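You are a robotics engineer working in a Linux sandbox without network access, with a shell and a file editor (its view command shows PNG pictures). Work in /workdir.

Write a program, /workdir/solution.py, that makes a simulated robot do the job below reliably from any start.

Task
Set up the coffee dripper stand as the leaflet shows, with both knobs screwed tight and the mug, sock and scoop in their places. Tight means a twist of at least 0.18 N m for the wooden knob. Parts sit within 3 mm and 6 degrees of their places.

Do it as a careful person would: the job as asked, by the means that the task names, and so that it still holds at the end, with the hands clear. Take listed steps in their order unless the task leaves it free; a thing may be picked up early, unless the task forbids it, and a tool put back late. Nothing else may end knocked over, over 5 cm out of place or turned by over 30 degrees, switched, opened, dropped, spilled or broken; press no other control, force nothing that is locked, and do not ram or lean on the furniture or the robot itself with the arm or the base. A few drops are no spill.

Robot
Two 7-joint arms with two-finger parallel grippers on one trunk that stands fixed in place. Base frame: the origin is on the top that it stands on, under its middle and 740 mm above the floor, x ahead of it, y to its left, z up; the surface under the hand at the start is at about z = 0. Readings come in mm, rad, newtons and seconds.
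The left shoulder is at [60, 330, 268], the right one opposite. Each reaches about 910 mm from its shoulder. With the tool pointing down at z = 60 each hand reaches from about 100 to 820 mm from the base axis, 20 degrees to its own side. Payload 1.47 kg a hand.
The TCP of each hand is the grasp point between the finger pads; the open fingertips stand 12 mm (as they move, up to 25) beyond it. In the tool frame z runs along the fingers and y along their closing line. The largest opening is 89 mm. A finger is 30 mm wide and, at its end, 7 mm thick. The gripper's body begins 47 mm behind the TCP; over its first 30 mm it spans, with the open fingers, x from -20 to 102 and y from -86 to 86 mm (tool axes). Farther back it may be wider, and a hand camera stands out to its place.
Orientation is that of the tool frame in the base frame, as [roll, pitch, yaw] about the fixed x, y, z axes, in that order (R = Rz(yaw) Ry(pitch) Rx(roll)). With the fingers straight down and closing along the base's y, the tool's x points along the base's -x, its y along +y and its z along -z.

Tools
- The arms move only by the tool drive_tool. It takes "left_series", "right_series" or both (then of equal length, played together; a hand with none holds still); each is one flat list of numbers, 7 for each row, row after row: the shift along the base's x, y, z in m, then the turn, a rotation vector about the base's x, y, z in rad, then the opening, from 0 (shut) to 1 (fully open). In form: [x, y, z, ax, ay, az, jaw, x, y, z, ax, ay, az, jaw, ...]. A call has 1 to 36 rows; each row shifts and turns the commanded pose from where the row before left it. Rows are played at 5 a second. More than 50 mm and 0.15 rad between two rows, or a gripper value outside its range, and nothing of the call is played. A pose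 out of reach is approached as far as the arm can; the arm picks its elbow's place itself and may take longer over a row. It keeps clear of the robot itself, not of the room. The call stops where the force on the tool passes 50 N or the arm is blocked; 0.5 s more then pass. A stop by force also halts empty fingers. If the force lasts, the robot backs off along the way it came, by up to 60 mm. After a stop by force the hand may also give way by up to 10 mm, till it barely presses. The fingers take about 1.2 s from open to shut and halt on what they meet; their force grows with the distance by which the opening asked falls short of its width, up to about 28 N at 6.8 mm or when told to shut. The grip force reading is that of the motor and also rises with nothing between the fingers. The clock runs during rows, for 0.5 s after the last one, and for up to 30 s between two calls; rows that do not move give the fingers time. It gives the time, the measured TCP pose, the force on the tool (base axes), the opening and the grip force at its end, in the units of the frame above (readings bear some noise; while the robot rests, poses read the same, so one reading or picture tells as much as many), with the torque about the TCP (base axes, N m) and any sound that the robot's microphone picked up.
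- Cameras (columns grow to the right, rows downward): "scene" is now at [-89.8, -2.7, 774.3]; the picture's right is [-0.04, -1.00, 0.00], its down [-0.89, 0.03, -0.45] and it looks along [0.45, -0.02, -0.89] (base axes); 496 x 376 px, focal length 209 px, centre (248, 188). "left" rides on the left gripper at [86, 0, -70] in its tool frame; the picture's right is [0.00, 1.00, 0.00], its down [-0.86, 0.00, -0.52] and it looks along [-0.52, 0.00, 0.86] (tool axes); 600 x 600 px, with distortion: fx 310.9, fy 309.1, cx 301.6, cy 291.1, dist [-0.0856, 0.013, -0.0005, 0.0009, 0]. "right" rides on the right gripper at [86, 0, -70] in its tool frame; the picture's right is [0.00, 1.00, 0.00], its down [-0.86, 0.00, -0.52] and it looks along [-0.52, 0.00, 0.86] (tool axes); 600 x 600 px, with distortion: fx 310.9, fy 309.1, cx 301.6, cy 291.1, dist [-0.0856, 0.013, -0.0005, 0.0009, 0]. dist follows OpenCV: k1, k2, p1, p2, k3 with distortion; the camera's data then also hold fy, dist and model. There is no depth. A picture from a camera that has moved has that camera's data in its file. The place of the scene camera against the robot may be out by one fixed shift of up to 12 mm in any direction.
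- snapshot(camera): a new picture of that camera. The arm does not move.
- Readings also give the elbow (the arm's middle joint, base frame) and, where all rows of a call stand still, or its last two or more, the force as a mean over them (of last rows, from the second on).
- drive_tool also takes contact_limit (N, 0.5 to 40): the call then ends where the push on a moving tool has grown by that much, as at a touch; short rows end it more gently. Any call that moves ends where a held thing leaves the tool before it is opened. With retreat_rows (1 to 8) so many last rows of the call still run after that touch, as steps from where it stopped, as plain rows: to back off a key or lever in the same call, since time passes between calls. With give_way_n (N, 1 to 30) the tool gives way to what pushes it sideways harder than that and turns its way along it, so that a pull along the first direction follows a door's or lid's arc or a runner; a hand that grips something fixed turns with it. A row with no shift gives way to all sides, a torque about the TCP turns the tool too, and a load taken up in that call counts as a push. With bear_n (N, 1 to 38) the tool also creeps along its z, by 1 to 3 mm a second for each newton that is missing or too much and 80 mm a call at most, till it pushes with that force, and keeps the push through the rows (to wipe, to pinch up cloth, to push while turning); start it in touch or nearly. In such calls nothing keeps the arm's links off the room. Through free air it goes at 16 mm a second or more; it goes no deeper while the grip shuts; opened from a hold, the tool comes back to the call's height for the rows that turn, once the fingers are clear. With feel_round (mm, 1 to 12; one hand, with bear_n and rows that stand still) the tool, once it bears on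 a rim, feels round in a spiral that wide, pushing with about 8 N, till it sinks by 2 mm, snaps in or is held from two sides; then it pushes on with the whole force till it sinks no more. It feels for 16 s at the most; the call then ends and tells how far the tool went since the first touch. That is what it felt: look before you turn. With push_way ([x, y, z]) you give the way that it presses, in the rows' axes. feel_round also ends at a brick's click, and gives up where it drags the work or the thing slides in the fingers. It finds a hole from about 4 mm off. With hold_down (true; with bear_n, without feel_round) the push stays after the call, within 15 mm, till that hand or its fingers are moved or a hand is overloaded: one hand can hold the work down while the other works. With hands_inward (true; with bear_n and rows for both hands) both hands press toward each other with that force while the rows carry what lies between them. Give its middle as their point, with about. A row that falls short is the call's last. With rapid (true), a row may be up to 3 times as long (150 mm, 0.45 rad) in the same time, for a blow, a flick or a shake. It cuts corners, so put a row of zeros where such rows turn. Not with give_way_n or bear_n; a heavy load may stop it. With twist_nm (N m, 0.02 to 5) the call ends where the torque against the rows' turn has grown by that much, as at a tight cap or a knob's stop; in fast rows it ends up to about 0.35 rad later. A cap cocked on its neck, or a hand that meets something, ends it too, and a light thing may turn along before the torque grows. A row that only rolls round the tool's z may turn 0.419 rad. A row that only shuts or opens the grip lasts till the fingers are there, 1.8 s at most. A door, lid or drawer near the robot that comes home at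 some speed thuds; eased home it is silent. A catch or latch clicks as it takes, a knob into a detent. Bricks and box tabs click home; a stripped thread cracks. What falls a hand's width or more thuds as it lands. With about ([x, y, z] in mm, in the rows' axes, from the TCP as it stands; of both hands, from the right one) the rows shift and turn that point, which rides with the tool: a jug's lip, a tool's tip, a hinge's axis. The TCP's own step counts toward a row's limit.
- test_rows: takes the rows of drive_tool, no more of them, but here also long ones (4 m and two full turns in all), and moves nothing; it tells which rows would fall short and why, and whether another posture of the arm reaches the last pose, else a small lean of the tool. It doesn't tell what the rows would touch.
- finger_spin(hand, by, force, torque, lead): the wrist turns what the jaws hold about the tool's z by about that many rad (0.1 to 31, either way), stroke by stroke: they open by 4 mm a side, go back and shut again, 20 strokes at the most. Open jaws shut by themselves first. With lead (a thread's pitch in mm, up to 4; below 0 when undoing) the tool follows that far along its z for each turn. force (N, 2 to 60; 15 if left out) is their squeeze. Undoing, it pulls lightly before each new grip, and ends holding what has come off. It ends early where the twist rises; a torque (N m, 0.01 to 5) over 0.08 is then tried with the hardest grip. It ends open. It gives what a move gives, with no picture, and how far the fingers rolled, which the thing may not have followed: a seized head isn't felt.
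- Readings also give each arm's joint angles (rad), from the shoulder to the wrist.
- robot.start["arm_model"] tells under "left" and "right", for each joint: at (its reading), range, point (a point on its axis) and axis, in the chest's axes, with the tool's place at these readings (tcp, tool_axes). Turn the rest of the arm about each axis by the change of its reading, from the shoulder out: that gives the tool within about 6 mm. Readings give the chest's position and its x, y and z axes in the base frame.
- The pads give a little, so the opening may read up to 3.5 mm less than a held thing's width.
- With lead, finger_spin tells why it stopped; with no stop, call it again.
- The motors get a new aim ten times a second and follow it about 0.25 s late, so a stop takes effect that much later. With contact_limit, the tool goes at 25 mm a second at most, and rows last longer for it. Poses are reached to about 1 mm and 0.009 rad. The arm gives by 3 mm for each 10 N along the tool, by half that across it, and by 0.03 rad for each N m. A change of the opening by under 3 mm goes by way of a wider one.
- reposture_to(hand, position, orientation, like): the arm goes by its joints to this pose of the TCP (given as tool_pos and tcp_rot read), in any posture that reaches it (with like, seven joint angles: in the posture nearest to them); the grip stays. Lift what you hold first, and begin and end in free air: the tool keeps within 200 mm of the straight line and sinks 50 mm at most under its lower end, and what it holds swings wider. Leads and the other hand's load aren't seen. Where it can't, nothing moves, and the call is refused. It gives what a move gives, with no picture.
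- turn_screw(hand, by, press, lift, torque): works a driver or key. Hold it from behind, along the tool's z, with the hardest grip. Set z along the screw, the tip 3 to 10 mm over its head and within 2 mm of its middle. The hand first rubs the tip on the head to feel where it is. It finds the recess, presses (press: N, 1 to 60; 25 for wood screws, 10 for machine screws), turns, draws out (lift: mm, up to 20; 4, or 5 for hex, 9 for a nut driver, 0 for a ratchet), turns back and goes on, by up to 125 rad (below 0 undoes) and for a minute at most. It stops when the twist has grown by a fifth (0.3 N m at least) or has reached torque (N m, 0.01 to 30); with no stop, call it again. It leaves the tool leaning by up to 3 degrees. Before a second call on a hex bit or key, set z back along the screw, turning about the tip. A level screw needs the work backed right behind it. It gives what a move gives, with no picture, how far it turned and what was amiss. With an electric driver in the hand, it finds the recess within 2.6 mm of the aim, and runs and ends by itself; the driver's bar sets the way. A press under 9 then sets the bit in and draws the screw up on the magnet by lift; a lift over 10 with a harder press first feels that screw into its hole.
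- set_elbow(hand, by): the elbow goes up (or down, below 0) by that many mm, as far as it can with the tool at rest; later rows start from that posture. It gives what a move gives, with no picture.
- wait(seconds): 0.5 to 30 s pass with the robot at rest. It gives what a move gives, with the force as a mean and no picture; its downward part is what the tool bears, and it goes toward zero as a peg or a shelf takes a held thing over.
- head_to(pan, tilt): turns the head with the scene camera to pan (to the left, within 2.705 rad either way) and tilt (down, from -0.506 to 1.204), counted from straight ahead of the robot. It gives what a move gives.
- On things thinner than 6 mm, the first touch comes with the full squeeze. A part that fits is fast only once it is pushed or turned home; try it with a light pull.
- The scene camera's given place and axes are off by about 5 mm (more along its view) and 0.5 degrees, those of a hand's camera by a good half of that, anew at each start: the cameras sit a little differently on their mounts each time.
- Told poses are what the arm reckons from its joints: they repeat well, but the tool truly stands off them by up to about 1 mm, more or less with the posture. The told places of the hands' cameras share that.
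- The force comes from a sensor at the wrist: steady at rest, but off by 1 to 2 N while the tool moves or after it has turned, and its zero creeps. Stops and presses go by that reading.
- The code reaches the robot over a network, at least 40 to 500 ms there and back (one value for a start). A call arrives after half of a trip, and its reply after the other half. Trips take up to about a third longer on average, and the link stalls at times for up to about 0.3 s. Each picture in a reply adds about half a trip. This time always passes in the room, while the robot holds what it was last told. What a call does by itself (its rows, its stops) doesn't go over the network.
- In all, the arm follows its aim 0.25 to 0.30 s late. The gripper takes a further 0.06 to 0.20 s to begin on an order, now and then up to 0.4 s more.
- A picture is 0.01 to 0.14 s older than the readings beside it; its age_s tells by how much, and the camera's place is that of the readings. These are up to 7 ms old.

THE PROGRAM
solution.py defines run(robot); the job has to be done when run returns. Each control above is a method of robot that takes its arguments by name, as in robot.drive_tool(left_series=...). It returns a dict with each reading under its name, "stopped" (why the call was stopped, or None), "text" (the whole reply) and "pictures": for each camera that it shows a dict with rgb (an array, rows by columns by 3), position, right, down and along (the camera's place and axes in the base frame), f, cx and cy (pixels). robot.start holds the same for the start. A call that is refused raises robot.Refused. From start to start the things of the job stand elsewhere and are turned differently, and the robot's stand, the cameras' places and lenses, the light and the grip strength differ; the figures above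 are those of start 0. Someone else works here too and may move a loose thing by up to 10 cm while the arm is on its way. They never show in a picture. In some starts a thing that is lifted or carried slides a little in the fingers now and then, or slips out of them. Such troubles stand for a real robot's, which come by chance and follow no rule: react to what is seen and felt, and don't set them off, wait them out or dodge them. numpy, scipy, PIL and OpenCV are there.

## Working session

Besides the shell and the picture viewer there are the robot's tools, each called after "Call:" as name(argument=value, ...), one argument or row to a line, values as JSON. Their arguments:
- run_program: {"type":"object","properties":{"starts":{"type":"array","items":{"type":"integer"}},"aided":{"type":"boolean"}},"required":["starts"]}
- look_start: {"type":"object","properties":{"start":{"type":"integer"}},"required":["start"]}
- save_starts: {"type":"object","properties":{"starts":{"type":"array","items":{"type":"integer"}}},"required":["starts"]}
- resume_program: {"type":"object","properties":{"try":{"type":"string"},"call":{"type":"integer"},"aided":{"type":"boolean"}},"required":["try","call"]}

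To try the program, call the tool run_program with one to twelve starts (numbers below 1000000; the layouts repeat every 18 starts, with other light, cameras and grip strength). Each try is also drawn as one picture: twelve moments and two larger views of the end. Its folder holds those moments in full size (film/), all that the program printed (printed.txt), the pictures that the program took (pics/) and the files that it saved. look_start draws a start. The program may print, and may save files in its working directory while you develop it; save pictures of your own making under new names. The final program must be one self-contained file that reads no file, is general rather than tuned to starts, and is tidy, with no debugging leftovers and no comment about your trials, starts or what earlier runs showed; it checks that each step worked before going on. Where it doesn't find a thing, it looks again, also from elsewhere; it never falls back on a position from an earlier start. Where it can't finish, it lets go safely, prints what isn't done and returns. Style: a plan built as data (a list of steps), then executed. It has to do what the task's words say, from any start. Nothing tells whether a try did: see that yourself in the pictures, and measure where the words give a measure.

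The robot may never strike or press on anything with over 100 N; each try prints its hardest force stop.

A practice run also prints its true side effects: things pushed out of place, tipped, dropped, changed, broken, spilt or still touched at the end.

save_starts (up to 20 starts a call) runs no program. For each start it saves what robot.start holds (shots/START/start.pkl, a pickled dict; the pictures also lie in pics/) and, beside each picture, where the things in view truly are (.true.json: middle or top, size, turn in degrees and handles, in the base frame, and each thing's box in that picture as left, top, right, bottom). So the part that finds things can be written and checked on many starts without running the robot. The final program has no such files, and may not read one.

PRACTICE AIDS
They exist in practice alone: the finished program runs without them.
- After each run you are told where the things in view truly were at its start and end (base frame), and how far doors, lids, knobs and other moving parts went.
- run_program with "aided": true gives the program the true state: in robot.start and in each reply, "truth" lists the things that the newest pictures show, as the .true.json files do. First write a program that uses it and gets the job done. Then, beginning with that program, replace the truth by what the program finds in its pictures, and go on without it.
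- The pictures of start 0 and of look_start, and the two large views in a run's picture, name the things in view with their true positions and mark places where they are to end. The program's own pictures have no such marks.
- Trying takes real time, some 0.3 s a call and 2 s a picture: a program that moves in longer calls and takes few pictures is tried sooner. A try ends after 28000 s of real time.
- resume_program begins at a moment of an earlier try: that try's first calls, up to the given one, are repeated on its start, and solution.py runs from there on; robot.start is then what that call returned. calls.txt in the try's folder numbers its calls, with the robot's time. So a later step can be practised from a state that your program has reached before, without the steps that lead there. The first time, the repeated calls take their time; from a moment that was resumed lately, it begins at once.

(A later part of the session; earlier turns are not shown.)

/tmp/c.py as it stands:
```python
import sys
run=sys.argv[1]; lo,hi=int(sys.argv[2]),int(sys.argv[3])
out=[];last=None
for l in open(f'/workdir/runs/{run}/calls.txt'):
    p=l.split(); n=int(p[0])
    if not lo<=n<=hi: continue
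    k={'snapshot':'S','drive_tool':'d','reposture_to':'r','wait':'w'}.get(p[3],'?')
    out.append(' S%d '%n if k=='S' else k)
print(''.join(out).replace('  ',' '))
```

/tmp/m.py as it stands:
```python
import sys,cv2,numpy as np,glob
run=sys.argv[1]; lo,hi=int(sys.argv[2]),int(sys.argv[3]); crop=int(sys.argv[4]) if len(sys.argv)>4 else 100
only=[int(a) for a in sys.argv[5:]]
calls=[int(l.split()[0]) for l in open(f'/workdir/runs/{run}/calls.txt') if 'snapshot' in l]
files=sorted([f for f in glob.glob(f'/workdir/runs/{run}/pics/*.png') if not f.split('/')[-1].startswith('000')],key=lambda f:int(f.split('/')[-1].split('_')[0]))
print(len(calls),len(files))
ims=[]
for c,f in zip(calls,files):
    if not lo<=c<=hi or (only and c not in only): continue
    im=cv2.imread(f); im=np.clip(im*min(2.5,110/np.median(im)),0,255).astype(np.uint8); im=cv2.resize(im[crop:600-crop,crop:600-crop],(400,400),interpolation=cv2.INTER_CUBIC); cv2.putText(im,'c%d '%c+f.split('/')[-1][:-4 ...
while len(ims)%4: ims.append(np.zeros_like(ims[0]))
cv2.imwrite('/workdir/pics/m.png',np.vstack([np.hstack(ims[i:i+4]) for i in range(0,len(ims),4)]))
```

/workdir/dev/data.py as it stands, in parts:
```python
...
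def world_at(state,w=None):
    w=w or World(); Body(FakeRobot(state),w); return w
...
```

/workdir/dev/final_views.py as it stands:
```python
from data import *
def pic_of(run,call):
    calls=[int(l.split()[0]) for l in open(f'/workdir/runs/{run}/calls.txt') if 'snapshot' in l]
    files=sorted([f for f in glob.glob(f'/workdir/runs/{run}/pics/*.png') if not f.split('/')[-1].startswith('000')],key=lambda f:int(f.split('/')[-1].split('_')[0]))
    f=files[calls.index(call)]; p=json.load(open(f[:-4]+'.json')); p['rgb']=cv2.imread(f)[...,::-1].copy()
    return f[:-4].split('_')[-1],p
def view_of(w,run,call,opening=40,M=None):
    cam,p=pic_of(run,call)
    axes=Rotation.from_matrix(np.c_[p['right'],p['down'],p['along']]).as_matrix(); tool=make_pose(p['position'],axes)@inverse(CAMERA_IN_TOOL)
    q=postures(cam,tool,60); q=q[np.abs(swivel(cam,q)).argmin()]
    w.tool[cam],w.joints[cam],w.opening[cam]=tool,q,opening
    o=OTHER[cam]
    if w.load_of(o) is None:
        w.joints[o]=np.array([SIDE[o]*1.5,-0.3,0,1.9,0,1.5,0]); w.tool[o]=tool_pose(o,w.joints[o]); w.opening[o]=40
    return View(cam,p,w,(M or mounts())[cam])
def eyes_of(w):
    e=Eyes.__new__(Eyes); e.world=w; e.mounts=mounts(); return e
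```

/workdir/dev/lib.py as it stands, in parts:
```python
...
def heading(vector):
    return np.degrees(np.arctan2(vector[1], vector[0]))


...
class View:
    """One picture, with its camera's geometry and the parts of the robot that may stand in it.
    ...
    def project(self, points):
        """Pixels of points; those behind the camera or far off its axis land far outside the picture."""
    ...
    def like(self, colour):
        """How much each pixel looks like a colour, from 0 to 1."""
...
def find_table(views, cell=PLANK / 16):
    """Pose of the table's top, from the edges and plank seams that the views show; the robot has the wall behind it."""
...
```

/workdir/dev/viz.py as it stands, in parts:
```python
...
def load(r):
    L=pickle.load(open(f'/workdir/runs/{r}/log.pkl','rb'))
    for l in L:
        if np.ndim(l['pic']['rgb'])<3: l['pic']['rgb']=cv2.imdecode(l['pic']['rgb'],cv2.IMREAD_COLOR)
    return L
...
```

View /workdir/pics/m.png

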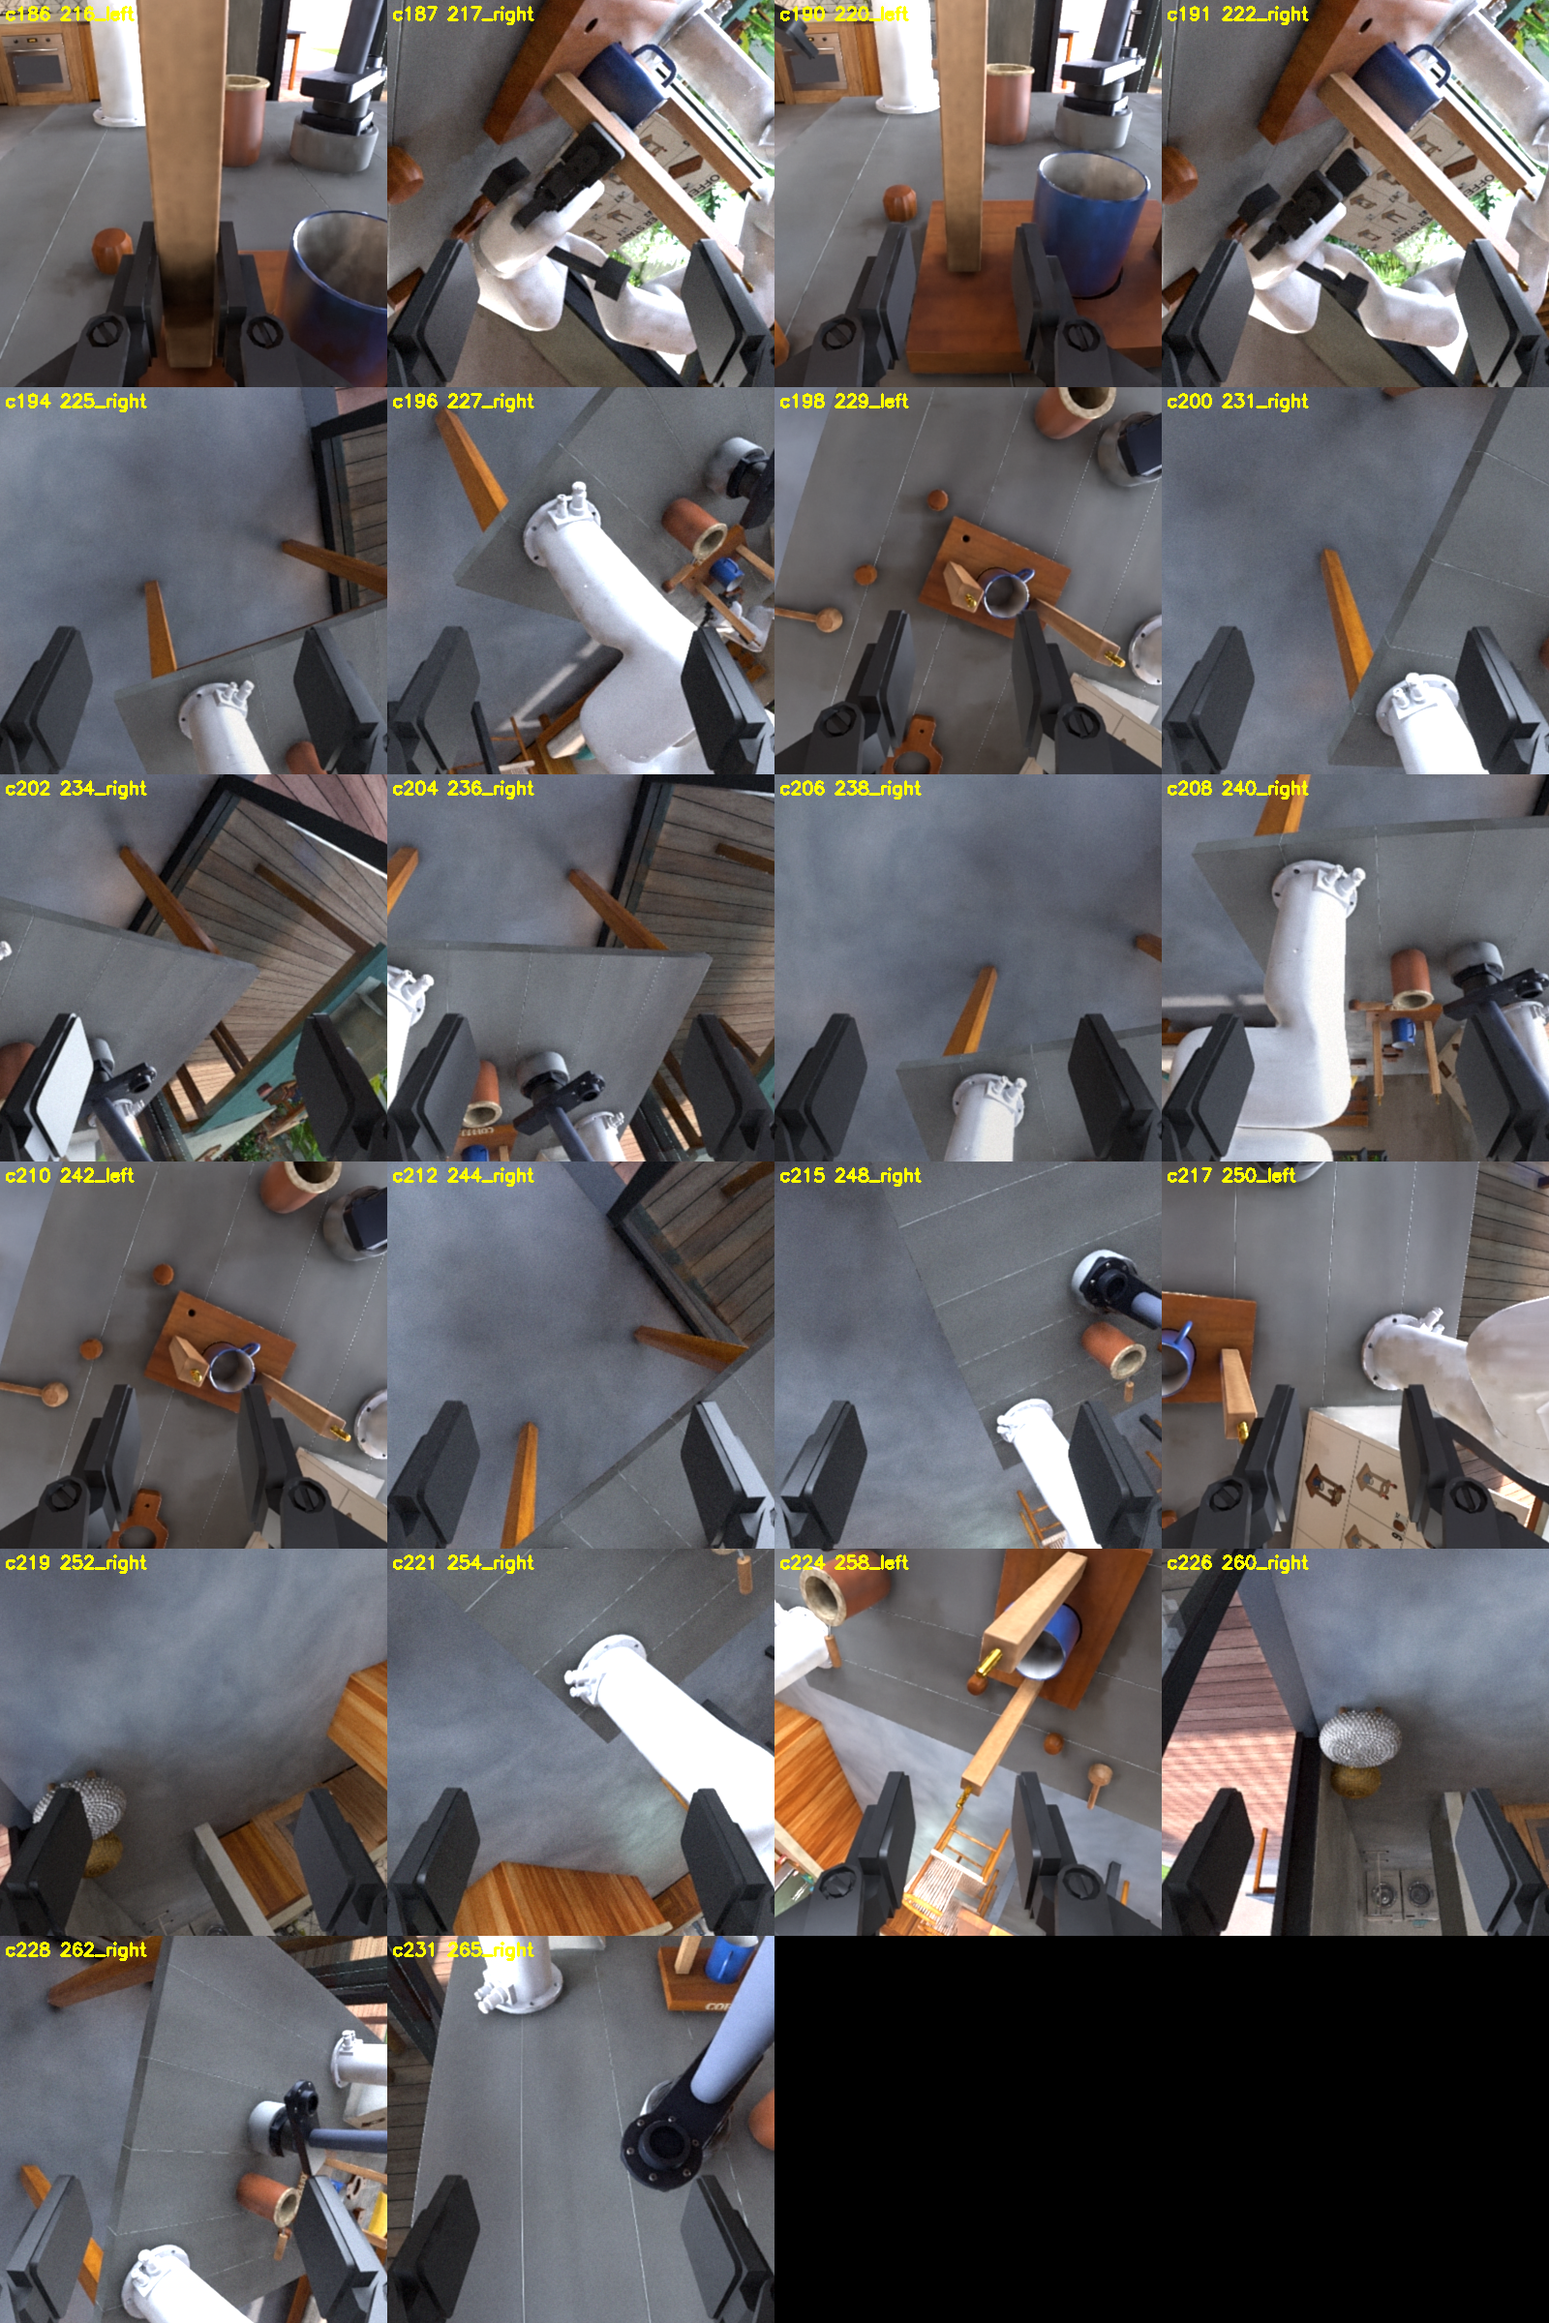

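```bash
cd /workdir; export OMP_NUM_THREADS=1 OPENBLAS_NUM_THREADS=1; grep -n "TABLE_HALF\|PLANK\|inside_table\|world.table\|self.table" src/*.py | cut -c1-190; cat dev/data.py | head -40; cat src/60_views.py | sed -n 1,135p
```

```text
src/40_world.py:5:TABLE_HALF, PLANK = np.array([600.0, 375.0]), 125.0
src/40_world.py:21:        self.table, self.floor, self.shaken = None, 0.0, False
src/40_world.py:90:    def inside_table(self, points):
src/40_world.py:92:        return (TABLE_HALF - np.abs(apply(inverse(self.table), points)[..., :2])).min(-1)
src/40_world.py:138:        wall = TABLE_HALF[1] + WALL_BEHIND_TABLE - (points - self.world.table[:3, 3]) @ self.world.table[:3, 1]
src/40_world.py:169:        return np.min([own, elbow_up, *unbarred, self.world.inside_table(positions) - self.fence,
src/50_body.py:110:            ends = world.inside_table(np.array([world.tool[hand], tool_pose(hand, goal)])[:, :3, 3])
src/50_body.py:178:            risky = self.world.load_of(hand) and self.world.inside_table(position) < 100
src/60_views.py:104:        on_top = norm(points - (100, 0, 0), axis=1) < 300 if world.table is None else world.inside_table(points) > 20
src/62_search.py:5:def find_table(views, cell=PLANK / 16):
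src/62_search.py:21:    half_x, half_y = np.round(TABLE_HALF / cell).astype(int)
src/62_search.py:34:            score[:, np.abs(ticks - foot[0]) > TABLE_HALF[0] - 30] = -np.inf
src/62_search.py:35:            score[np.abs(ticks - foot[1]) > TABLE_HALF[1] - 30] = -np.inf
src/62_search.py:97:        cells = np.unique(np.round(points[self.world.inside_table(points) > -10, :2] / spacing), axis=0)
src/62_search.py:101:        return places[self.world.inside_table(np.c_[places, np.zeros(len(places))]) > 0.3 * self.shape.radius - 20]
src/62_search.py:164:        seen, backed = weight @ self.free[index][row, column], poses[:, :3, 1] @ self.world.table[:3, 1] > 0.75
src/66_eyes.py:122:        self.world.table = find_table(views)
src/66_eyes.py:133:        for target in apply(world.table, ALONG_THE_WALL * 2):
src/66_eyes.py:192:        world, targets, searched = self.world, apply(self.world.table, SURVEY_TARGETS), 0
src/70_planner.py:157:                          self.world.inside_table(points).min(1) - 30)
src/70_planner.py:198:        spots = spots[world.inside_table(spots) > 60]
src/70_planner.py:207:                              world.inside_table(points).min(1) - 40)
import sys,glob,json; sys.path.insert(0,'/workdir/dev')
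from viz import *
from lib import *
np.set_printoptions(precision=2,suppress=True,linewidth=170)
def truths(layout):
    T={}
    items=[t for c in ['scene','left','right'] for t in json.load(open(f'/workdir/shots/{layout}/pics/000_{c}.true.json'))['things']]
    for f in glob.glob('/workdir/runs/0[01][09]_start*/log.pkl'):
        if int(f.split('start')[1].split('/')[0])%18==layout and f.split('/')[3][:3] in('009','010'):
            for l in pickle.load(open(f,'rb')): items+=l['truth'] or []
    for t in items: T[(t['name'],round(t['centre'][0]/8),round(t['centre'][1]/8))]=t
    out=[]
    for t in T.values():
        if not any(o['name']==t['name'] and norm(np.subtract(o['centre'],t['centre']))<5 for o in out): out.append(t)
    return out
if __name__=='__main__':
    A={l:truths(l) for l in range(18)}
    pickle.dump(A,open('/workdir/dev/truth.pkl','wb'))
    for l in A: print(l,len(A[l]),[(t['name'],t['centre'],t['yaw']) for t in A[l] if t['name'] in('leaflet','clay beaker','scoop block')])
TRUTH=pickle.load(open('/workdir/dev/truth.pkl','rb'))
class FakeRobot:
    def __init__(s,st): s.start=st
def world_at(state,w=None):
    w=w or World(); Body(FakeRobot(state),w); return w
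def mounts(): return {c:np.zeros(6) for c in ('scene','left','right')}
def views_of(run,sel=None,M=None):
    M=M or mounts(); out=[]
    for i,l in enumerate(load(run)):
        if sel and not sel(i,l): continue
        out.append(View(l['cam'],l['pic'],world_at(l['state']),M[l['cam']]))
    return out
PANS=sorted([f.split('/')[3] for f in glob.glob('/workdir/runs/009_*/log.pkl')+glob.glob('/workdir/runs/010_*/log.pkl')])
def layout(r): return int(r.split('start')[1])%18
NAMES={'dripper base':BASE,'dripper post':POST,'dripper top':TOP,'enamel mug':MUG,'cotton coffee sock':SOCK,'coffee scoop':SCOOP,'wooden knob':KNOB,'scoop block':BLOCK,'leaflet':LEAFLET,'clay beaker':BEAKER}
def true_poses(t):
    """candidate poses for a truth entry"""
    s=NAMES[t['name']]; c=np.array(t['centre']); yaw=t['yaw']; tilt=t['tilt']
    if s is POST and tilt>45: Rs=[turn(2,yaw+90-heading(s.rests[0][:3,2]))@s.rests[0]]
    elif s is SCOOP and tilt>45: Rs=[turn(2,yaw)@turn(0,tilt)]
    elif s is SOCK and tilt>45:


# ------------------------------------------------------------------------------------------------------- pictures

WARMTH, REDNESS, BRIGHTNESS, PALLOR = range(4)

# For each tone that tells a colour: where the colour begins, is full, starts to fade and ends.
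COLOURS = {
    "red wood": {WARMTH: (0.3, 0.8, 5, 6)},
    "light wood": {WARMTH: (0.18, 0.36, 0.85, 1.2), REDNESS: (-1, -0.9, 0.06, 0.12)},
    "brass": {WARMTH: (0.18, 0.4, 5, 6), REDNESS: (-2, -1.9, 0.0, 0.05)},
    "clay": {WARMTH: (0.2, 0.4, 0.95, 1.2), REDNESS: (0.02, 0.07, 1, 2)},
    "cloth": {WARMTH: (0.1, 0.2, 0.5, 0.7), REDNESS: (-1, -0.9, 0.0, 0.04)},
    "blue": {WARMTH: (-6, -5, -0.5, -0.25)},
    "paper": {WARMTH: (-0.12, -0.03, 0.35, 0.5), PALLOR: (0.2, 0.4, 1.6, 2.0)},
    "grey": {WARMTH: (-0.4, -0.2, 0.08, 0.18)},
}


class View:
    """One picture, with its camera's geometry and the parts of the robot that may stand in it.

    The camera stands off its told place by two twists: `mount`, shared by all its pictures, and this picture's `own`.
    """

    def __init__(self, camera, picture, world, mount):
        self.camera, self.mount, self.own = camera, mount, np.zeros(6)
        self.rgb = np.asarray(picture["rgb"], np.float32)
        self.size = np.array(self.rgb.shape[1::-1])
        axes = Rotation.from_matrix(np.c_[picture["right"], picture["down"], picture["along"]]).as_matrix()
        self.told = make_pose(picture["position"], axes)
        self.focal = np.array([picture["f"], picture.get("fy", picture["f"])])
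        self.middle = np.array([picture["cx"], picture["cy"]]) - 0.5
        self.lens = np.array(picture.get("dist", np.zeros(5)), float)
        self.tools = dict(world.tool)
        self.robot = robot_bodies(world, camera)
        self.update()
        self.hidden = self.robot_mask()
        self.tones, self.likeness = self.balanced_tones(world), {}

    def update(self):
        self.pose = self.told @ from_twist(self.mount + self.own)
        self.eye = self.pose[:3, 3]

    def pose_of(self, thing):
        """Where a thing was when the picture was taken."""
        return self.tools[thing.holder] @ thing.in_tool if thing.holder else thing.pose

    def project(self, points):
        """Pixels of points; those behind the camera or far off its axis land far outside the picture."""
        local = (points - self.eye) @ self.pose[:3, :3]
        depth = np.maximum(local[..., 2], 1e-3)
        x, y = local[..., 0] / depth, local[..., 1] / depth
        k1, k2, p1, p2, k3 = self.lens
        r2 = np.minimum(x * x + y * y, 3.0)
        scale = 1 + r2 * (k1 + r2 * (k2 + r2 * k3))
        bent = np.stack([x * scale + 2 * p1 * x * y + p2 * (r2 + 2 * np.minimum(x * x, 3)),
                         y * scale + 2 * p2 * x * y + p1 * (r2 + 2 * np.minimum(y * y, 3))], -1)
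        return np.clip(bent * self.focal + self.middle, -2e4, 2e4)

    def rays(self, pixels):
        """Directions through pixels, scaled to a depth of 1."""
        flat = cv2.undistortPoints(((pixels - self.middle) / self.focal)[:, None], np.eye(3), self.lens)[:, 0]
        return np.c_[flat, np.ones(len(flat))] @ self.pose[:3, :3].T

    def depth(self, points):
        return (points - self.eye) @ self.pose[:3, 2]

    def on_plane(self, pixels, height):
        rays = self.rays(pixels)
        return self.eye + rays * ((height - self.eye[2]) / np.minimum(rays[:, 2], -1e-3))[:, None]

    def frames(self, pixels, border=0):
        return ((pixels >= border) & (pixels <= self.size - 1 - border)).all(-1)

    def sample(self, image, pixels):
        """Values of an image at an array (rows, columns, 2) of pixels; zero outside."""
        return cv2.remap(image, pixels.astype(np.float32), None, cv2.INTER_LINEAR)

    def fill(self, mask, corners, value=1):
        """Paints a convex piece, cut off just in front of the camera."""
        depth = self.depth(corners)
        front, back = corners[depth > 12], corners[depth <= 12]
        if len(front) < 1:
            return
        share = ((depth[depth > 12] - 12)[:, None] / (depth[depth > 12][:, None] - depth[depth <= 12]))[..., None]
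        corners = np.r_[front, (front[:, None] + share * (back - front[:, None])).reshape(-1, 3)]
        corners = corners[cv2.convexHull(self.project(corners).astype(np.float32), returnPoints=False)[:, 0]]
        outline = np.linspace(corners, np.roll(corners, -1, 0), 6, endpoint=False, axis=1).reshape(-1, 3)
        cv2.fillPoly(mask, [self.project(outline).round().astype(np.int32)], value)

    def robot_mask(self):
        mask = np.zeros(self.size[::-1], np.uint8)
        for pose, solid in self.robot:
            self.fill(mask, apply(pose, solid.corners))
        return cv2.dilate(mask, np.ones((5, 5), np.uint8)) > 0

    def balanced_tones(self, world):
        """Warmth, redness, brightness and pallor of each pixel, counted from those of the grey table."""
        red, green, blue = np.moveaxis(np.log(cv2.GaussianBlur(self.rgb, (0, 0), 0.6) + 6), 2, 0)
        tones = np.dstack([red - blue, (red + blue) / 2 - green, green, green + 2 * (red - blue)])
        rows, columns = np.nonzero(~self.hidden[::5, ::5])
        points = self.on_plane(np.c_[columns, rows] * 5.0, 0.0)
        on_top = norm(points - (100, 0, 0), axis=1) < 300 if world.table is None else world.inside_table(points) > 20
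        seen = tones[rows * 5, columns * 5]
        neutral = np.abs(seen[:, WARMTH]) < 0.4
        seen = seen[neutral & on_top] if (neutral & on_top).sum() > 150 else seen[neutral]
        return tones - np.median(seen[np.abs(seen[:, WARMTH] - np.percentile(seen[:, WARMTH], 15)) < 0.1], 0)

    def like(self, colour):
        """How much each pixel looks like a colour, from 0 to 1."""
        if colour not in self.likeness:
            shares = [np.interp(self.tones[..., tone], limits, (0, 1, 1, 0)) for tone, limits in COLOURS[colour].items()]
            print_size = 9 if colour == "paper" else 1
            self.likeness[colour] = cv2.morphologyEx(np.prod(shares, axis=0).astype(np.float32), cv2.MORPH_CLOSE,
                                                     np.ones((print_size, print_size)))
        return self.likeness[colour]


BALL = Solid(np.concatenate([ring(np.cos(a), np.sin(a), count=10) for a in (-1.3, -0.7, 0, 0.7, 1.3)]) * 1.08)


def robot_bodies(world, camera):
    """The robot as (pose, convex solid) pairs, less the housing of the camera that looks."""
    bodies = [(np.eye(4), solid) for solid in COLUMNS + (TRUNK[:3] if camera == "scene" else TRUNK)]
    for hand in HANDS:
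        solids = hand_solids(world.opening[hand]) + ([] if hand == camera else CAMERA_HOUSING)
        bodies += [(world.tool[hand], solid) for solid in solids]
        centres, radii, _, _ = link_balls(hand, world.joints[hand])
        pieces = [np.r_[BALL.corners * radii[i] + centres[i], BALL.corners * radii[i + 1] + centres[i + 1]]
                  for i in range(LINK_COUNT - 1)]
        bodies += [(np.eye(4), Solid(corners)) for corners in pieces]
    return bodies
```

```bash
cd /workdir; python3 /tmp/c.py 039_start1023 1 60; python3 /tmp/c.py 039_start1023 470 510; python3 /tmp/m.py 039_start1023 478 510 0; cp pics/m.png pics/m1.png; python3 /tmp/c.py 039_start1037 380 526;  python3 /tmp/c.py 039_start1040 480 709
```

```text
? S2 ? S4 ? S6 ? S8 ? S10 d S12 d S14 rr S17 r S19 r S21 rrr S25 rrr S29 rrrr S34 rr S37 r S39 r S41 rrr S45 r S47 drrr S52 dd S55 ddrrr
rr S472 rr S475 rr S478 r S480 r S482 r S484 r S486 rrr S490 r S492 r S494 rrr S498 r S500 r S502 r S504 r S506 rr
105 105
 S380 rr S383 r S385 r S387 r S389 r S391 r S393 r S395 r S397 r S399 rr S402 rrr S406 r S408 r S410 rr S413 rr S416 rr S419 r S421 r S423 r S425 r S427 r S429 rr S432 r S434 r S436 r S438 rr S441 r S443 r S445 rrrrr S451 r S453 rrr S457 rr S460 r S462 r S464 r S466 rr S469 r S471 r S473 r S475 r S477 rr S480 rrr S484 rr S487 r S489 rr S492 r S494 rr S497 r S499 r S501 rr S504 rrr S508 rr S511 rr S514 rr S517 r S519 rr S522 r S524 rr
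rr S482 r S484 ddddddwddwdwddwddwddwddddwddwdwddwdddddwddwddddwddwddwddwdddddwddwdwddwdddddwddwddddwddwdddddwddwdwddwdwddwdwddwdwddwdddddwddwdwddwdr S618 rr S621 rr S624 rrrrrr S631 r S633 ddddddddwddwdwddwdddwddd S658 S659 S660 S661 S662 S663 S664 S665 S666 S667 S668 S669 S670 S671 S672 S673 rrr S677 r S679 S680 S681 S682 S683 S684 S685 S686 S687 S688 S689 S690 S691 S692 S693 S694 S695 S696 S697 S698 S699 rrr
```

View /workdir/pics/m1.png

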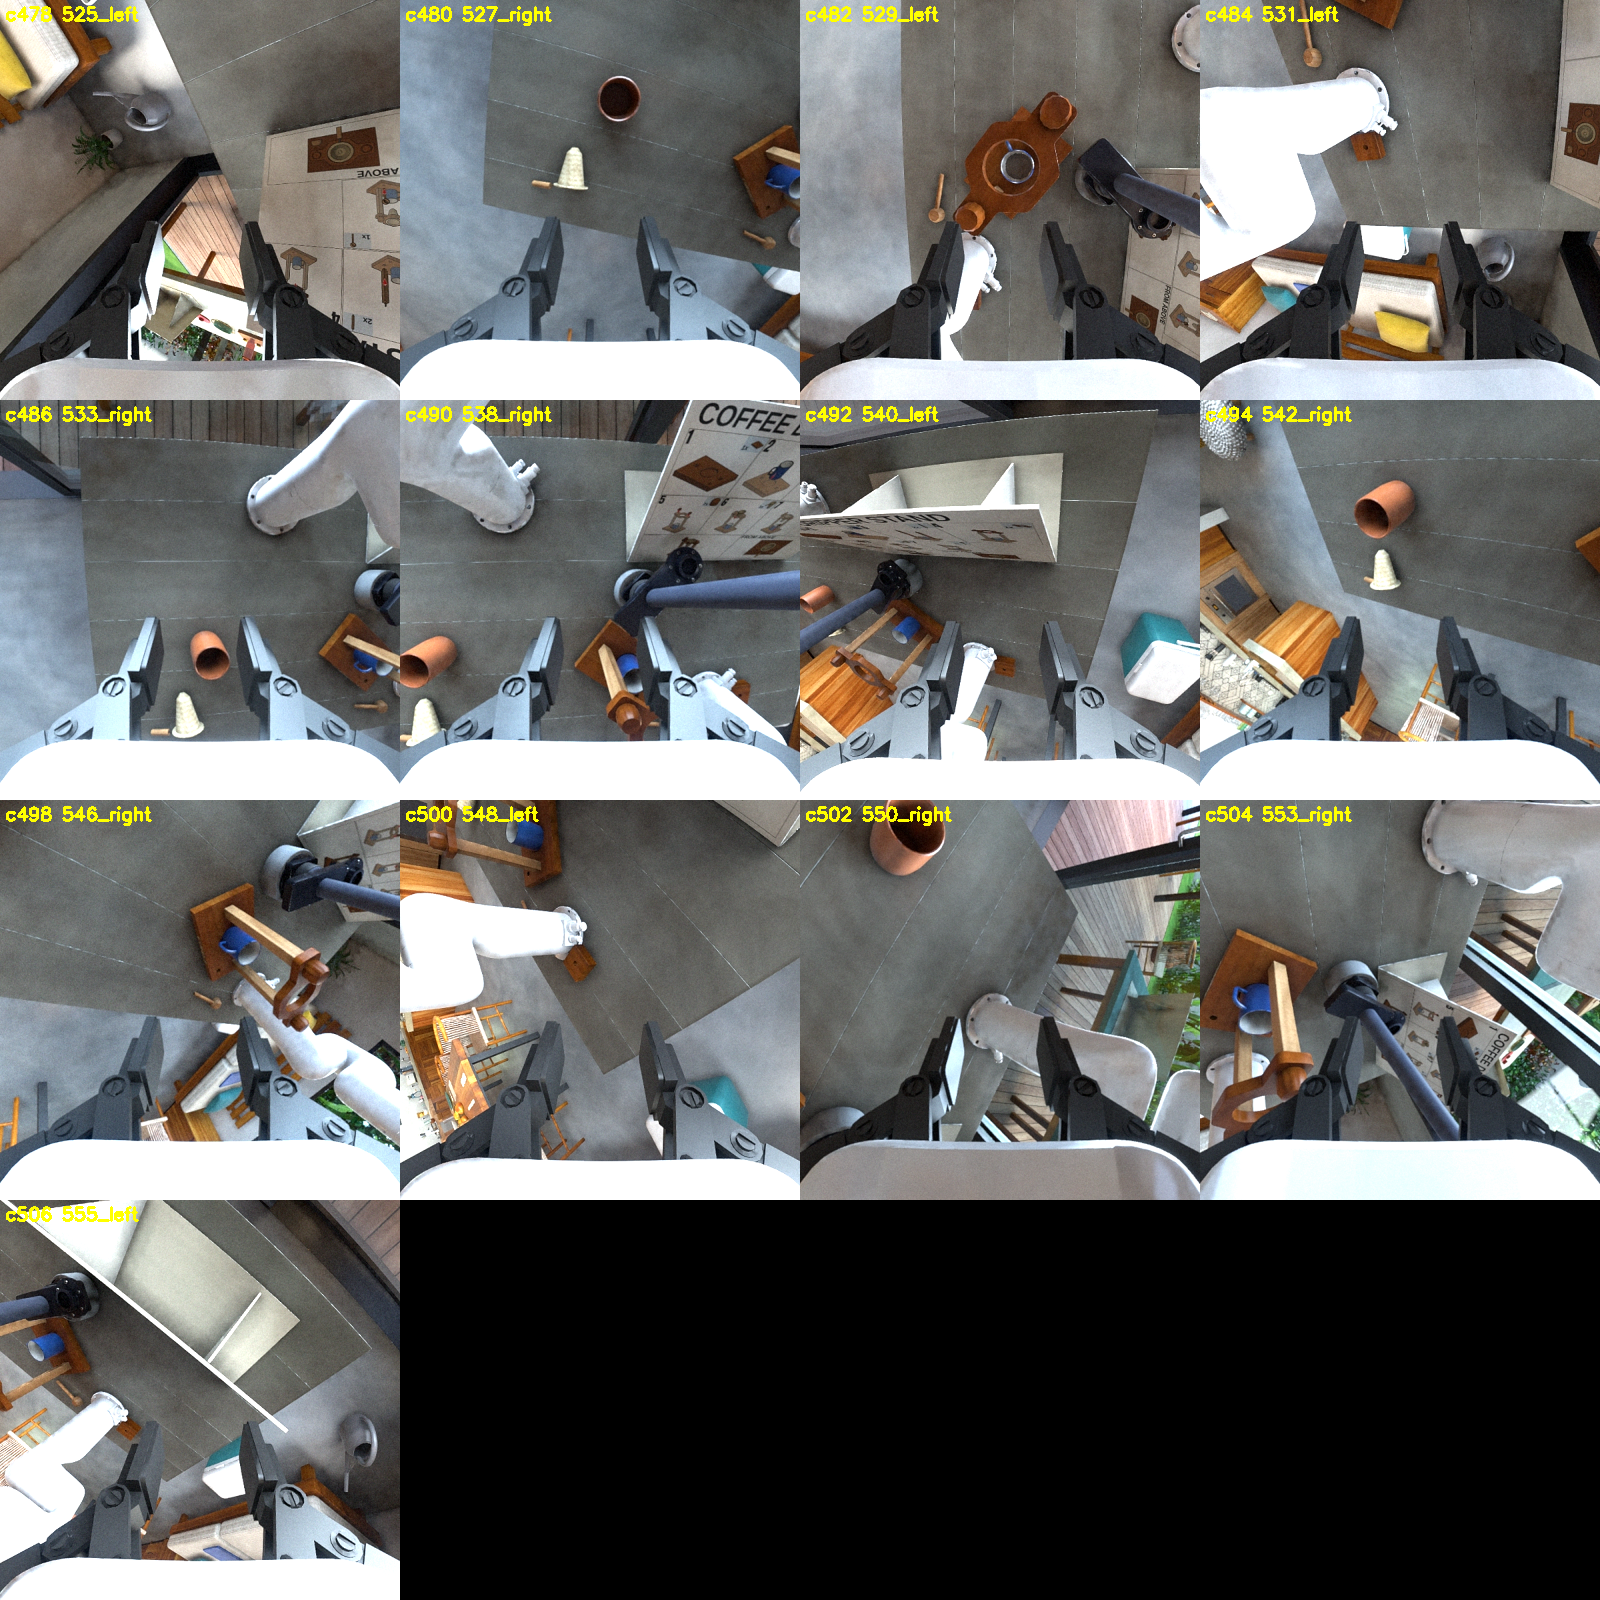

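```bash
cd /workdir; export OMP_NUM_THREADS=1 OPENBLAS_NUM_THREADS=1; cat > /tmp/tb.py <<'E'
import sys; sys.path.insert(0,'/workdir/dev')
from final_views import *
import lib,time
def scene_views(run):
    lay=int(run.split('start')[1])%18
    st=pickle.load(open(f'/workdir/shots/{lay}/start.pkl','rb'))
    w=world_at(st); vs=[]
    for c in (2,4,6,8,10):
        cam,p=pic_of(run,c); vs.append(View(cam,p,w,np.zeros(6)))
    return w,vs
if __name__=='__main__':
    for run in sys.argv[1:]:
        w,vs=scene_views(run); T=find_table(vs); print(run,int(run.split('start')[1])%18,T[:2,3],heading(T[:3,0]).round(1),flush=True)
E
(python3 /tmp/tb.py 039_start1046 039_start1028 039_start1023 039_start1037 &
python3 - <<'E'
import sys; sys.path.insert(0,'/workdir/dev'); sys.path.insert(0,'/tmp')
from tb import *
run='039_start1023'
w,vs=scene_views(run); w.table=find_table(vs)
ims=[]
for c in (480,486,494):
    v=view_of(w,run,c); px=v.project(np.array([[559,-156,25.]]))[0]; x,y=px.astype(int)
    print(c,px,'rgb',np.median(v.rgb[y-5:y+5,x-5:x+5].reshape(-1,3),0),'tones',np.percentile(v.tones[y-8:y+8,x-8:x+8].reshape(-1,4),[10,50,90],axis=0).round(3).T.tolist(),'cloth',v.like('cloth')[y-8:y+8,x-8:x+8].mean(),'grey',v.like('grey')[y-8:y+8,x-8:x+8].mean(), 'table',np.median(v.rgb[y-5:y+5,x+50:x+60].reshape(-1,3),0))
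E
wait)
```

```text
039_start1046 2 [-104.96 -193.35] 45.0
480 [239.01 254.64] rgb [50. 52. 50.] tones [[-0.009, 0.039, 0.115], [-0.043, -0.019, 0.014], [-0.321, -0.129, 0.799], [-0.277, -0.114, 1.009]] cloth 0.03564433 grey 0.90372837 table [63. 65. 63.]
486 [260.76 476.28] rgb [59. 62. 64.] tones [[-0.071, -0.027, 0.093], [-0.035, -0.002, 0.026], [-0.129, -0.037, 0.786], [-0.23, -0.117, 0.972]] cloth 0.0033126958 grey 0.9727509 table [66. 69. 69.]
494 [261.82 255.72] rgb [95.  96.  88.5] tones [[-0.007, 0.09, 0.147], [-0.042, -0.026, -0.005], [-0.01, 0.359, 0.961], [0.005, 0.543, 1.218]] cloth 0.15495208 grey 0.7459308 table [59. 61. 59.]
039_start1028 2 [270.69 193.35] 45.0
039_start1023 15 [ 93.91 -16.57] 135.0
039_start1037 11 [270.69 182.3 ] 45.0
```

```bash
cd /workdir; python3 /tmp/c.py 039_start1037 300 385; python3 /tmp/m.py 039_start1037 335 392 0; cp pics/m.png pics/m2.png;  python3 /tmp/m.py 039_start1040 0 999 0 482 484 618 621 624 631 633 658 659 660 677 679; cp pics/m.png pics/m3.png; cat src/70_planner.py
```

```text
ddddddddddddddddddddddddddddddddddddddddddddddddddddddddddd S359 S360 rr S363 r S365 ddd S369 ddrr S374 r S376 r S378 r S380 rr S383 r S385 
156 156
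155 155


# ------------------------------------------------------------------------------------- choosing how to carry a thing

LIFTS, SHOVE = (25.0, 45.0, 70.0, 100.0, 130.0, 170.0), 95.0
LEG_COST, USUAL_STRAIN, SHUNNED = 3.0, 1.0, 3.0


@dataclass(eq=False)
class Place:
    """A pose in which a thing can be left, and how far it has to rise from there to be free of everything."""
    pose: np.ndarray
    final: bool = False
    cost: float = 0.0
    lift: float = None


@dataclass
class Stance:
    """An arm's postures at a place: drawn back along its fingers, at the grasp, and with the thing lifted."""
    strain: float
    backed: np.ndarray
    gripping: np.ndarray
    lifted: np.ndarray


@dataclass
class Leg:
    """One carry of a thing, by one hand in one grasp, with the cost of the whole way that it begins."""
    hand: str
    grasp: Grasp
    start: Place
    end: Place
    cost: float


class Planner:
    """Finds the fewest and easiest carries that bring a thing to one of its goals, by way of other places if need be.

    A key is a hand with a grasp. `shunned` lists (hand, tool pose) where something went wrong before.
    """

    def __init__(self, world, thing, shunned=(), grasps=None):
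        self.world, self.thing, self.shunned, self.movers = world, thing, shunned, {}
        self.grasps = [grasp for grasp in grasps or thing.shape.grasps if self.suits(grasp)]
        if thing.holder:
            width = world.opening[thing.holder]
            self.grasps.insert(0, Grasp(inverse(thing.in_tool), width, min(width + 18, FULL_OPENING)))
        self.keys = list(itertools.product(HANDS, self.grasps))
        self.key_costs = np.array([LEG_COST + grasp.cost for _, grasp in self.keys])

    def suits(self, grasp):
        """Whether the open hand gets round the thing itself."""
        balls = np.r_[finger_balls(grasp.opening), palm_balls(grasp.opening)]
        points = np.array([apply(grasp.pose @ shift(z=-back), balls[:, :3]) for back in (0, 12, 24)])
        return (self.thing.shape.distance(points) - balls[:, 3]).min() > 1

    def mover(self, hand, opening):
        if (hand, opening) not in self.movers:
            self.movers[hand, opening] = Mover(self.world, hand, opening, self.thing, seating=True, alone=True)
        return self.movers[hand, opening]

    def free_lift(self, pose):
        balls = self.thing.shape.balls
        room = self.mover("left", 0).room(np.array([apply(raised(pose, lift), balls[:, :3]) for lift in LIFTS]), balls[:, 3])
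        return next((lift for lift, left in zip(LIFTS, room) if left > 8), LIFTS[1])

    def guesses(self, place):
        """For each key at a place: what it costs the hand to get in there, and a guess at the arm's strain."""
        if place.lift is None:
            place.lift = self.free_lift(place.pose)
        tools = np.array([place.pose @ grasp.pose for grasp in self.grasps])
        openings = np.array([grasp.opening for grasp in self.grasps])
        cost = np.zeros(len(tools))
        for opening in set(openings):
            rows, mover = openings == opening, self.mover("left", opening)
            room = np.min([mover.hand_room(poses) for poses in (
                tools[rows], tools[rows] @ shift(z=-APPROACH / 2), tools[rows] @ shift(z=-APPROACH),
                raised(tools[rows], place.lift / 2), raised(tools[rows], place.lift))], axis=0)
            cost[rows] = np.where(room >= 0, 0.8 * (mover.hand_room(raised(tools[rows], 6)) < 5), np.inf)
        costs = {hand: cost + place.cost for hand in HANDS}
        for hand, tool in self.shunned:
            costs[hand] += SHUNNED * (norm(tools[:, :3] - tool[:3], axis=1) @ (100, 0, 100, 1) < 45)
        reach = np.array([norm(tools[:, :3, 3] - 247 * tools[:, :3, 2] - SHOULDER[hand], axis=1) for hand in HANDS])
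        strain = np.where((reach > 120) & (reach < 715), USUAL_STRAIN + ((reach - 470) / 300) ** 2, np.inf)
        return np.ravel(list(costs.values())), strain.ravel()

    def stances(self, hand, grasp, place):
        """The ways in which an arm can work at a place, the most comfortable first."""
        tool, mover = place.pose @ grasp.pose, self.mover(hand, grasp.opening)
        candidates, strains = mover.ranked_postures(tool)
        for joints, strain in list(zip(candidates, strains))[:30:6]:
            ends = [mover.straight_way(joints, end) for end in (tool @ shift(z=-APPROACH), raised(tool, place.lift))]
            if all(end is not None for end in ends):
                ends = np.array(ends)
                cramped = np.maximum(12 - mover.arm_room(ends), 0).sum() / 12 + 4 * max(0.3 - limit_margin(ends).min(), 0)
                yield Stance(strain + cramped, ends[0], joints, ends[1])

    def first_leg(self, places):
        """The first carry of the best way from where the thing is to a final one of the places, or None."""
        places = [Place(self.thing.pose), *places]
        (squeezes, strains), checked = np.swapaxes([self.guesses(place) for place in places], 0, 1), set()
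        if self.thing.holder:
            squeezes[0] = 0
            strains[0] = [0 if hand == self.thing.holder and grasp is self.grasps[0] else np.inf for hand, grasp in self.keys]
            checked = {(0, key) for key in range(len(self.keys))}
        for _ in range(1500):
            cost, legs = cheapest_legs(squeezes + strains, self.key_costs, [place.final for place in places])
            if legs is None:
                break
            unchecked = [(row, key) for start, key, end in legs for row in (start, end) if (row, key) not in checked]
            if not unchecked:
                start, key, end = legs[0]
                return Leg(*self.keys[key], places[start], places[end], cost)
            row, key = unchecked[0]
            strains[row, key] = next((stance.strain for stance in self.stances(*self.keys[key], places[row])), np.inf)
            checked.add((row, key))
        return None

    def free_way(self, hand, grasp, stance, stroke):
        """The postures in which a hand takes the thing along as much of a stroke, a list of poses, as it can."""
        return self.mover(hand, grasp.opening).free_way(stance.gripping, [pose @ grasp.pose for pose in stroke])

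    def turning_stances(self):
        """(cost, hand, grasp, stance) for each key that can turn the thing where it is, the likeliest first."""
        place = Place(self.thing.pose, lift=LIFTS[0])
        squeezes, strains = self.guesses(place)
        for key in np.argsort(squeezes + strains + self.key_costs):
            hand, grasp = self.keys[key]
            if grasp.for_turning and np.isfinite(squeezes[key] + strains[key]):
                for stance in itertools.islice(self.stances(hand, grasp, place), 1):
                    yield squeezes[key] + stance.strain + self.key_costs[key], hand, grasp, stance

    def turning_key(self, stroke):
        """The key that takes the thing furthest along a stroke with the least strain."""
        options = [(cost + 2 * len(stroke) / len(way), hand, grasp)
                   for cost, hand, grasp, stance in itertools.islice(self.turning_stances(), 60)
                   for way in [self.free_way(hand, grasp, stance, stroke)] if way]
        if not options:
            raise Trouble(f"no hand can get at the {self.thing.name} to turn it")
        return min(options, key=lambda option: option[0])[1:]

    def can_turn(self, angle):
        """Whether some hand can turn the thing by an angle in one stroke."""
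        stroke = turning(self.thing.pose, angle)
        return any(len(self.free_way(*way, stroke)) == len(stroke) for _, *way in self.turning_stances())

    def open_sides(self):
        """From how many sides a hand can get at the thing to turn it."""
        return len({round(heading(grasp.pose[:3, 2])) for _, _, grasp, _ in self.turning_stances()})

    def sliding_room(self, poses):
        """The room that the thing has, to other things and to the table's edge, in each of some poses."""
        balls = self.thing.shape.balls
        points = np.array([apply(pose, balls[:, :3]) for pose in poses])
        return np.minimum(self.mover("left", 0).room(points, balls[:, 3], floor=False),
                          self.world.inside_table(points).min(1) - 30)

    def slide_ends(self):
        """The poses to which the thing can be shifted over the table and then turned, the nearest first."""
        start, ends = self.thing.pose, []
        least = min(self.sliding_room([start])[0] - 0.5, 4)
        for distance, azimuth in [(0, 0), *itertools.product((35, 70, 110), range(0, 360, 30))]:
            shifted = shift(*distance * direction(azimuth)) @ start
            for angle in range(-125, 126, 25) if self.sliding_room(shifting(start, shifted)).min() >= least else ():
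                if self.sliding_room(turning(shifted, angle)).min() >= least:
                    ends.append((distance + abs(angle), shifted @ turn(2, angle)))
        return [pose for _, pose in sorted(ends, key=lambda end: end[0])]

    def shoves(self):
        """The ways of shifting the thing along an axis with shut fingers, the roomiest first.

        Each is a stroke, the places for the fingers, and whether they drag it from above instead of pushing from behind.
        """
        thing, found = self.thing, []
        corners, dots = apply(thing.pose, thing.shape.corners), apply(thing.pose, thing.shape.dots)
        lengthwise = heading(np.linalg.svd((corners - thing.centre)[:, :2], full_matrices=False)[2][0])
        height = corners[:, 2].max()
        upper = dots[dots[:, 2] > height - 2]
        for azimuth in lengthwise + np.arange(0, 360, 90):
            ahead, stroke = direction(azimuth), shifting(thing.pose, shift(*SHOVE * direction(azimuth)) @ thing.pose)
            room = self.sliding_room([thing.pose, *stroke])
            behind = thing.centre * (1, 1, 0) + ahead * (((corners - thing.centre) @ ahead).min() - 24) + 4 * Z
            spots = {False: [behind + aside * direction(azimuth + 90) for aside in (0, 7, -7)]}
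            if height < 30 and len(upper):
                spots[True] = [upper[norm(upper - thing.centre - lead * ahead, axis=1).argmin()] + 4 * Z for lead in (0, 60)]
            for drags, points in spots.items() if room.min() > min(room[0], 0) - 3 else ():
                tools = [shift(*point + tip_reach(0) * Z) @ pointing_down(azimuth + yaw)
                         for point in points for yaw in range(0, 360, 90)]
                found.append((room.mean() - 5 * drags, stroke,
                              [Grasp(inverse(thing.pose) @ tool, 0, 0, 0, True) for tool in tools], drags))
        return [way[1:] for way in sorted(found, key=lambda way: -way[0])]

    def resting_places(self):
        """For each way in which the thing can lie and face, the two best free spots of the table."""
        world, shape, places = self.world, self.thing.shape, []
        spots = np.array([(x, y, 0.0) for x in range(-100, 700, 40) for y in range(-450, 600, 40)])
        spots = spots[world.inside_table(spots) > 60]
        awkward = np.max([np.abs(norm(spots - SHOULDER[hand], axis=1) - 560) for hand in HANDS], axis=0)
        up = -self.thing.in_tool[2, :3] if self.thing.holder else self.thing.pose[2, :3]
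        rests = [rest @ max(shape.twins, key=lambda twin: (rest @ twin)[2, :3] @ up + 0.1 * (twin is shape.twins[0]))
                 for rest in shape.rests]
        for rest, yaw in itertools.product(rests, range(0, 360, 45)):
            pose = turn(2, yaw) @ shift(*-apply(rest, shape.centre)[:2]) @ rest
            points = spots[:, None] + apply(pose, shape.balls[:, :3])
            room = np.minimum(self.mover("left", 0).room(points, shape.balls[:, 3] + 20, floor=False) + 20,
                              world.inside_table(points).min(1) - 40)
            merit = np.where(room > 18, room - awkward / 8, -np.inf)
            for _ in range(2):
                if np.isfinite(merit.max()):
                    places.append(Place(shift(*spots[merit.argmax()]) @ pose))
                    merit[norm(spots - spots[merit.argmax()], axis=1) < 130] = -np.inf
        return places


def cheapest_legs(costs, key_costs, finals, most=4):
    """The cost and the list of (start row, key, end row) of the cheapest way from row 0 to a final row of the costs."""
    totals = np.r_[0.0, np.full(len(costs) - 1, np.inf)]
    ways, best = [[] for _ in costs], (np.inf, None)
    for _ in range(most):
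        picked = totals[:, None] + costs
        starts, placed = picked.argmin(0), picked.min(0) + key_costs + costs
        totals, keys = placed.min(1), placed.argmin(1)
        totals[0] = np.inf
        ways = [ways[starts[key]] + [(starts[key], key, row)] for row, key in enumerate(keys)]
        best = min([best] + [(totals[row], ways[row]) for row in np.flatnonzero(finals)], key=lambda entry: entry[0])
    return best
```

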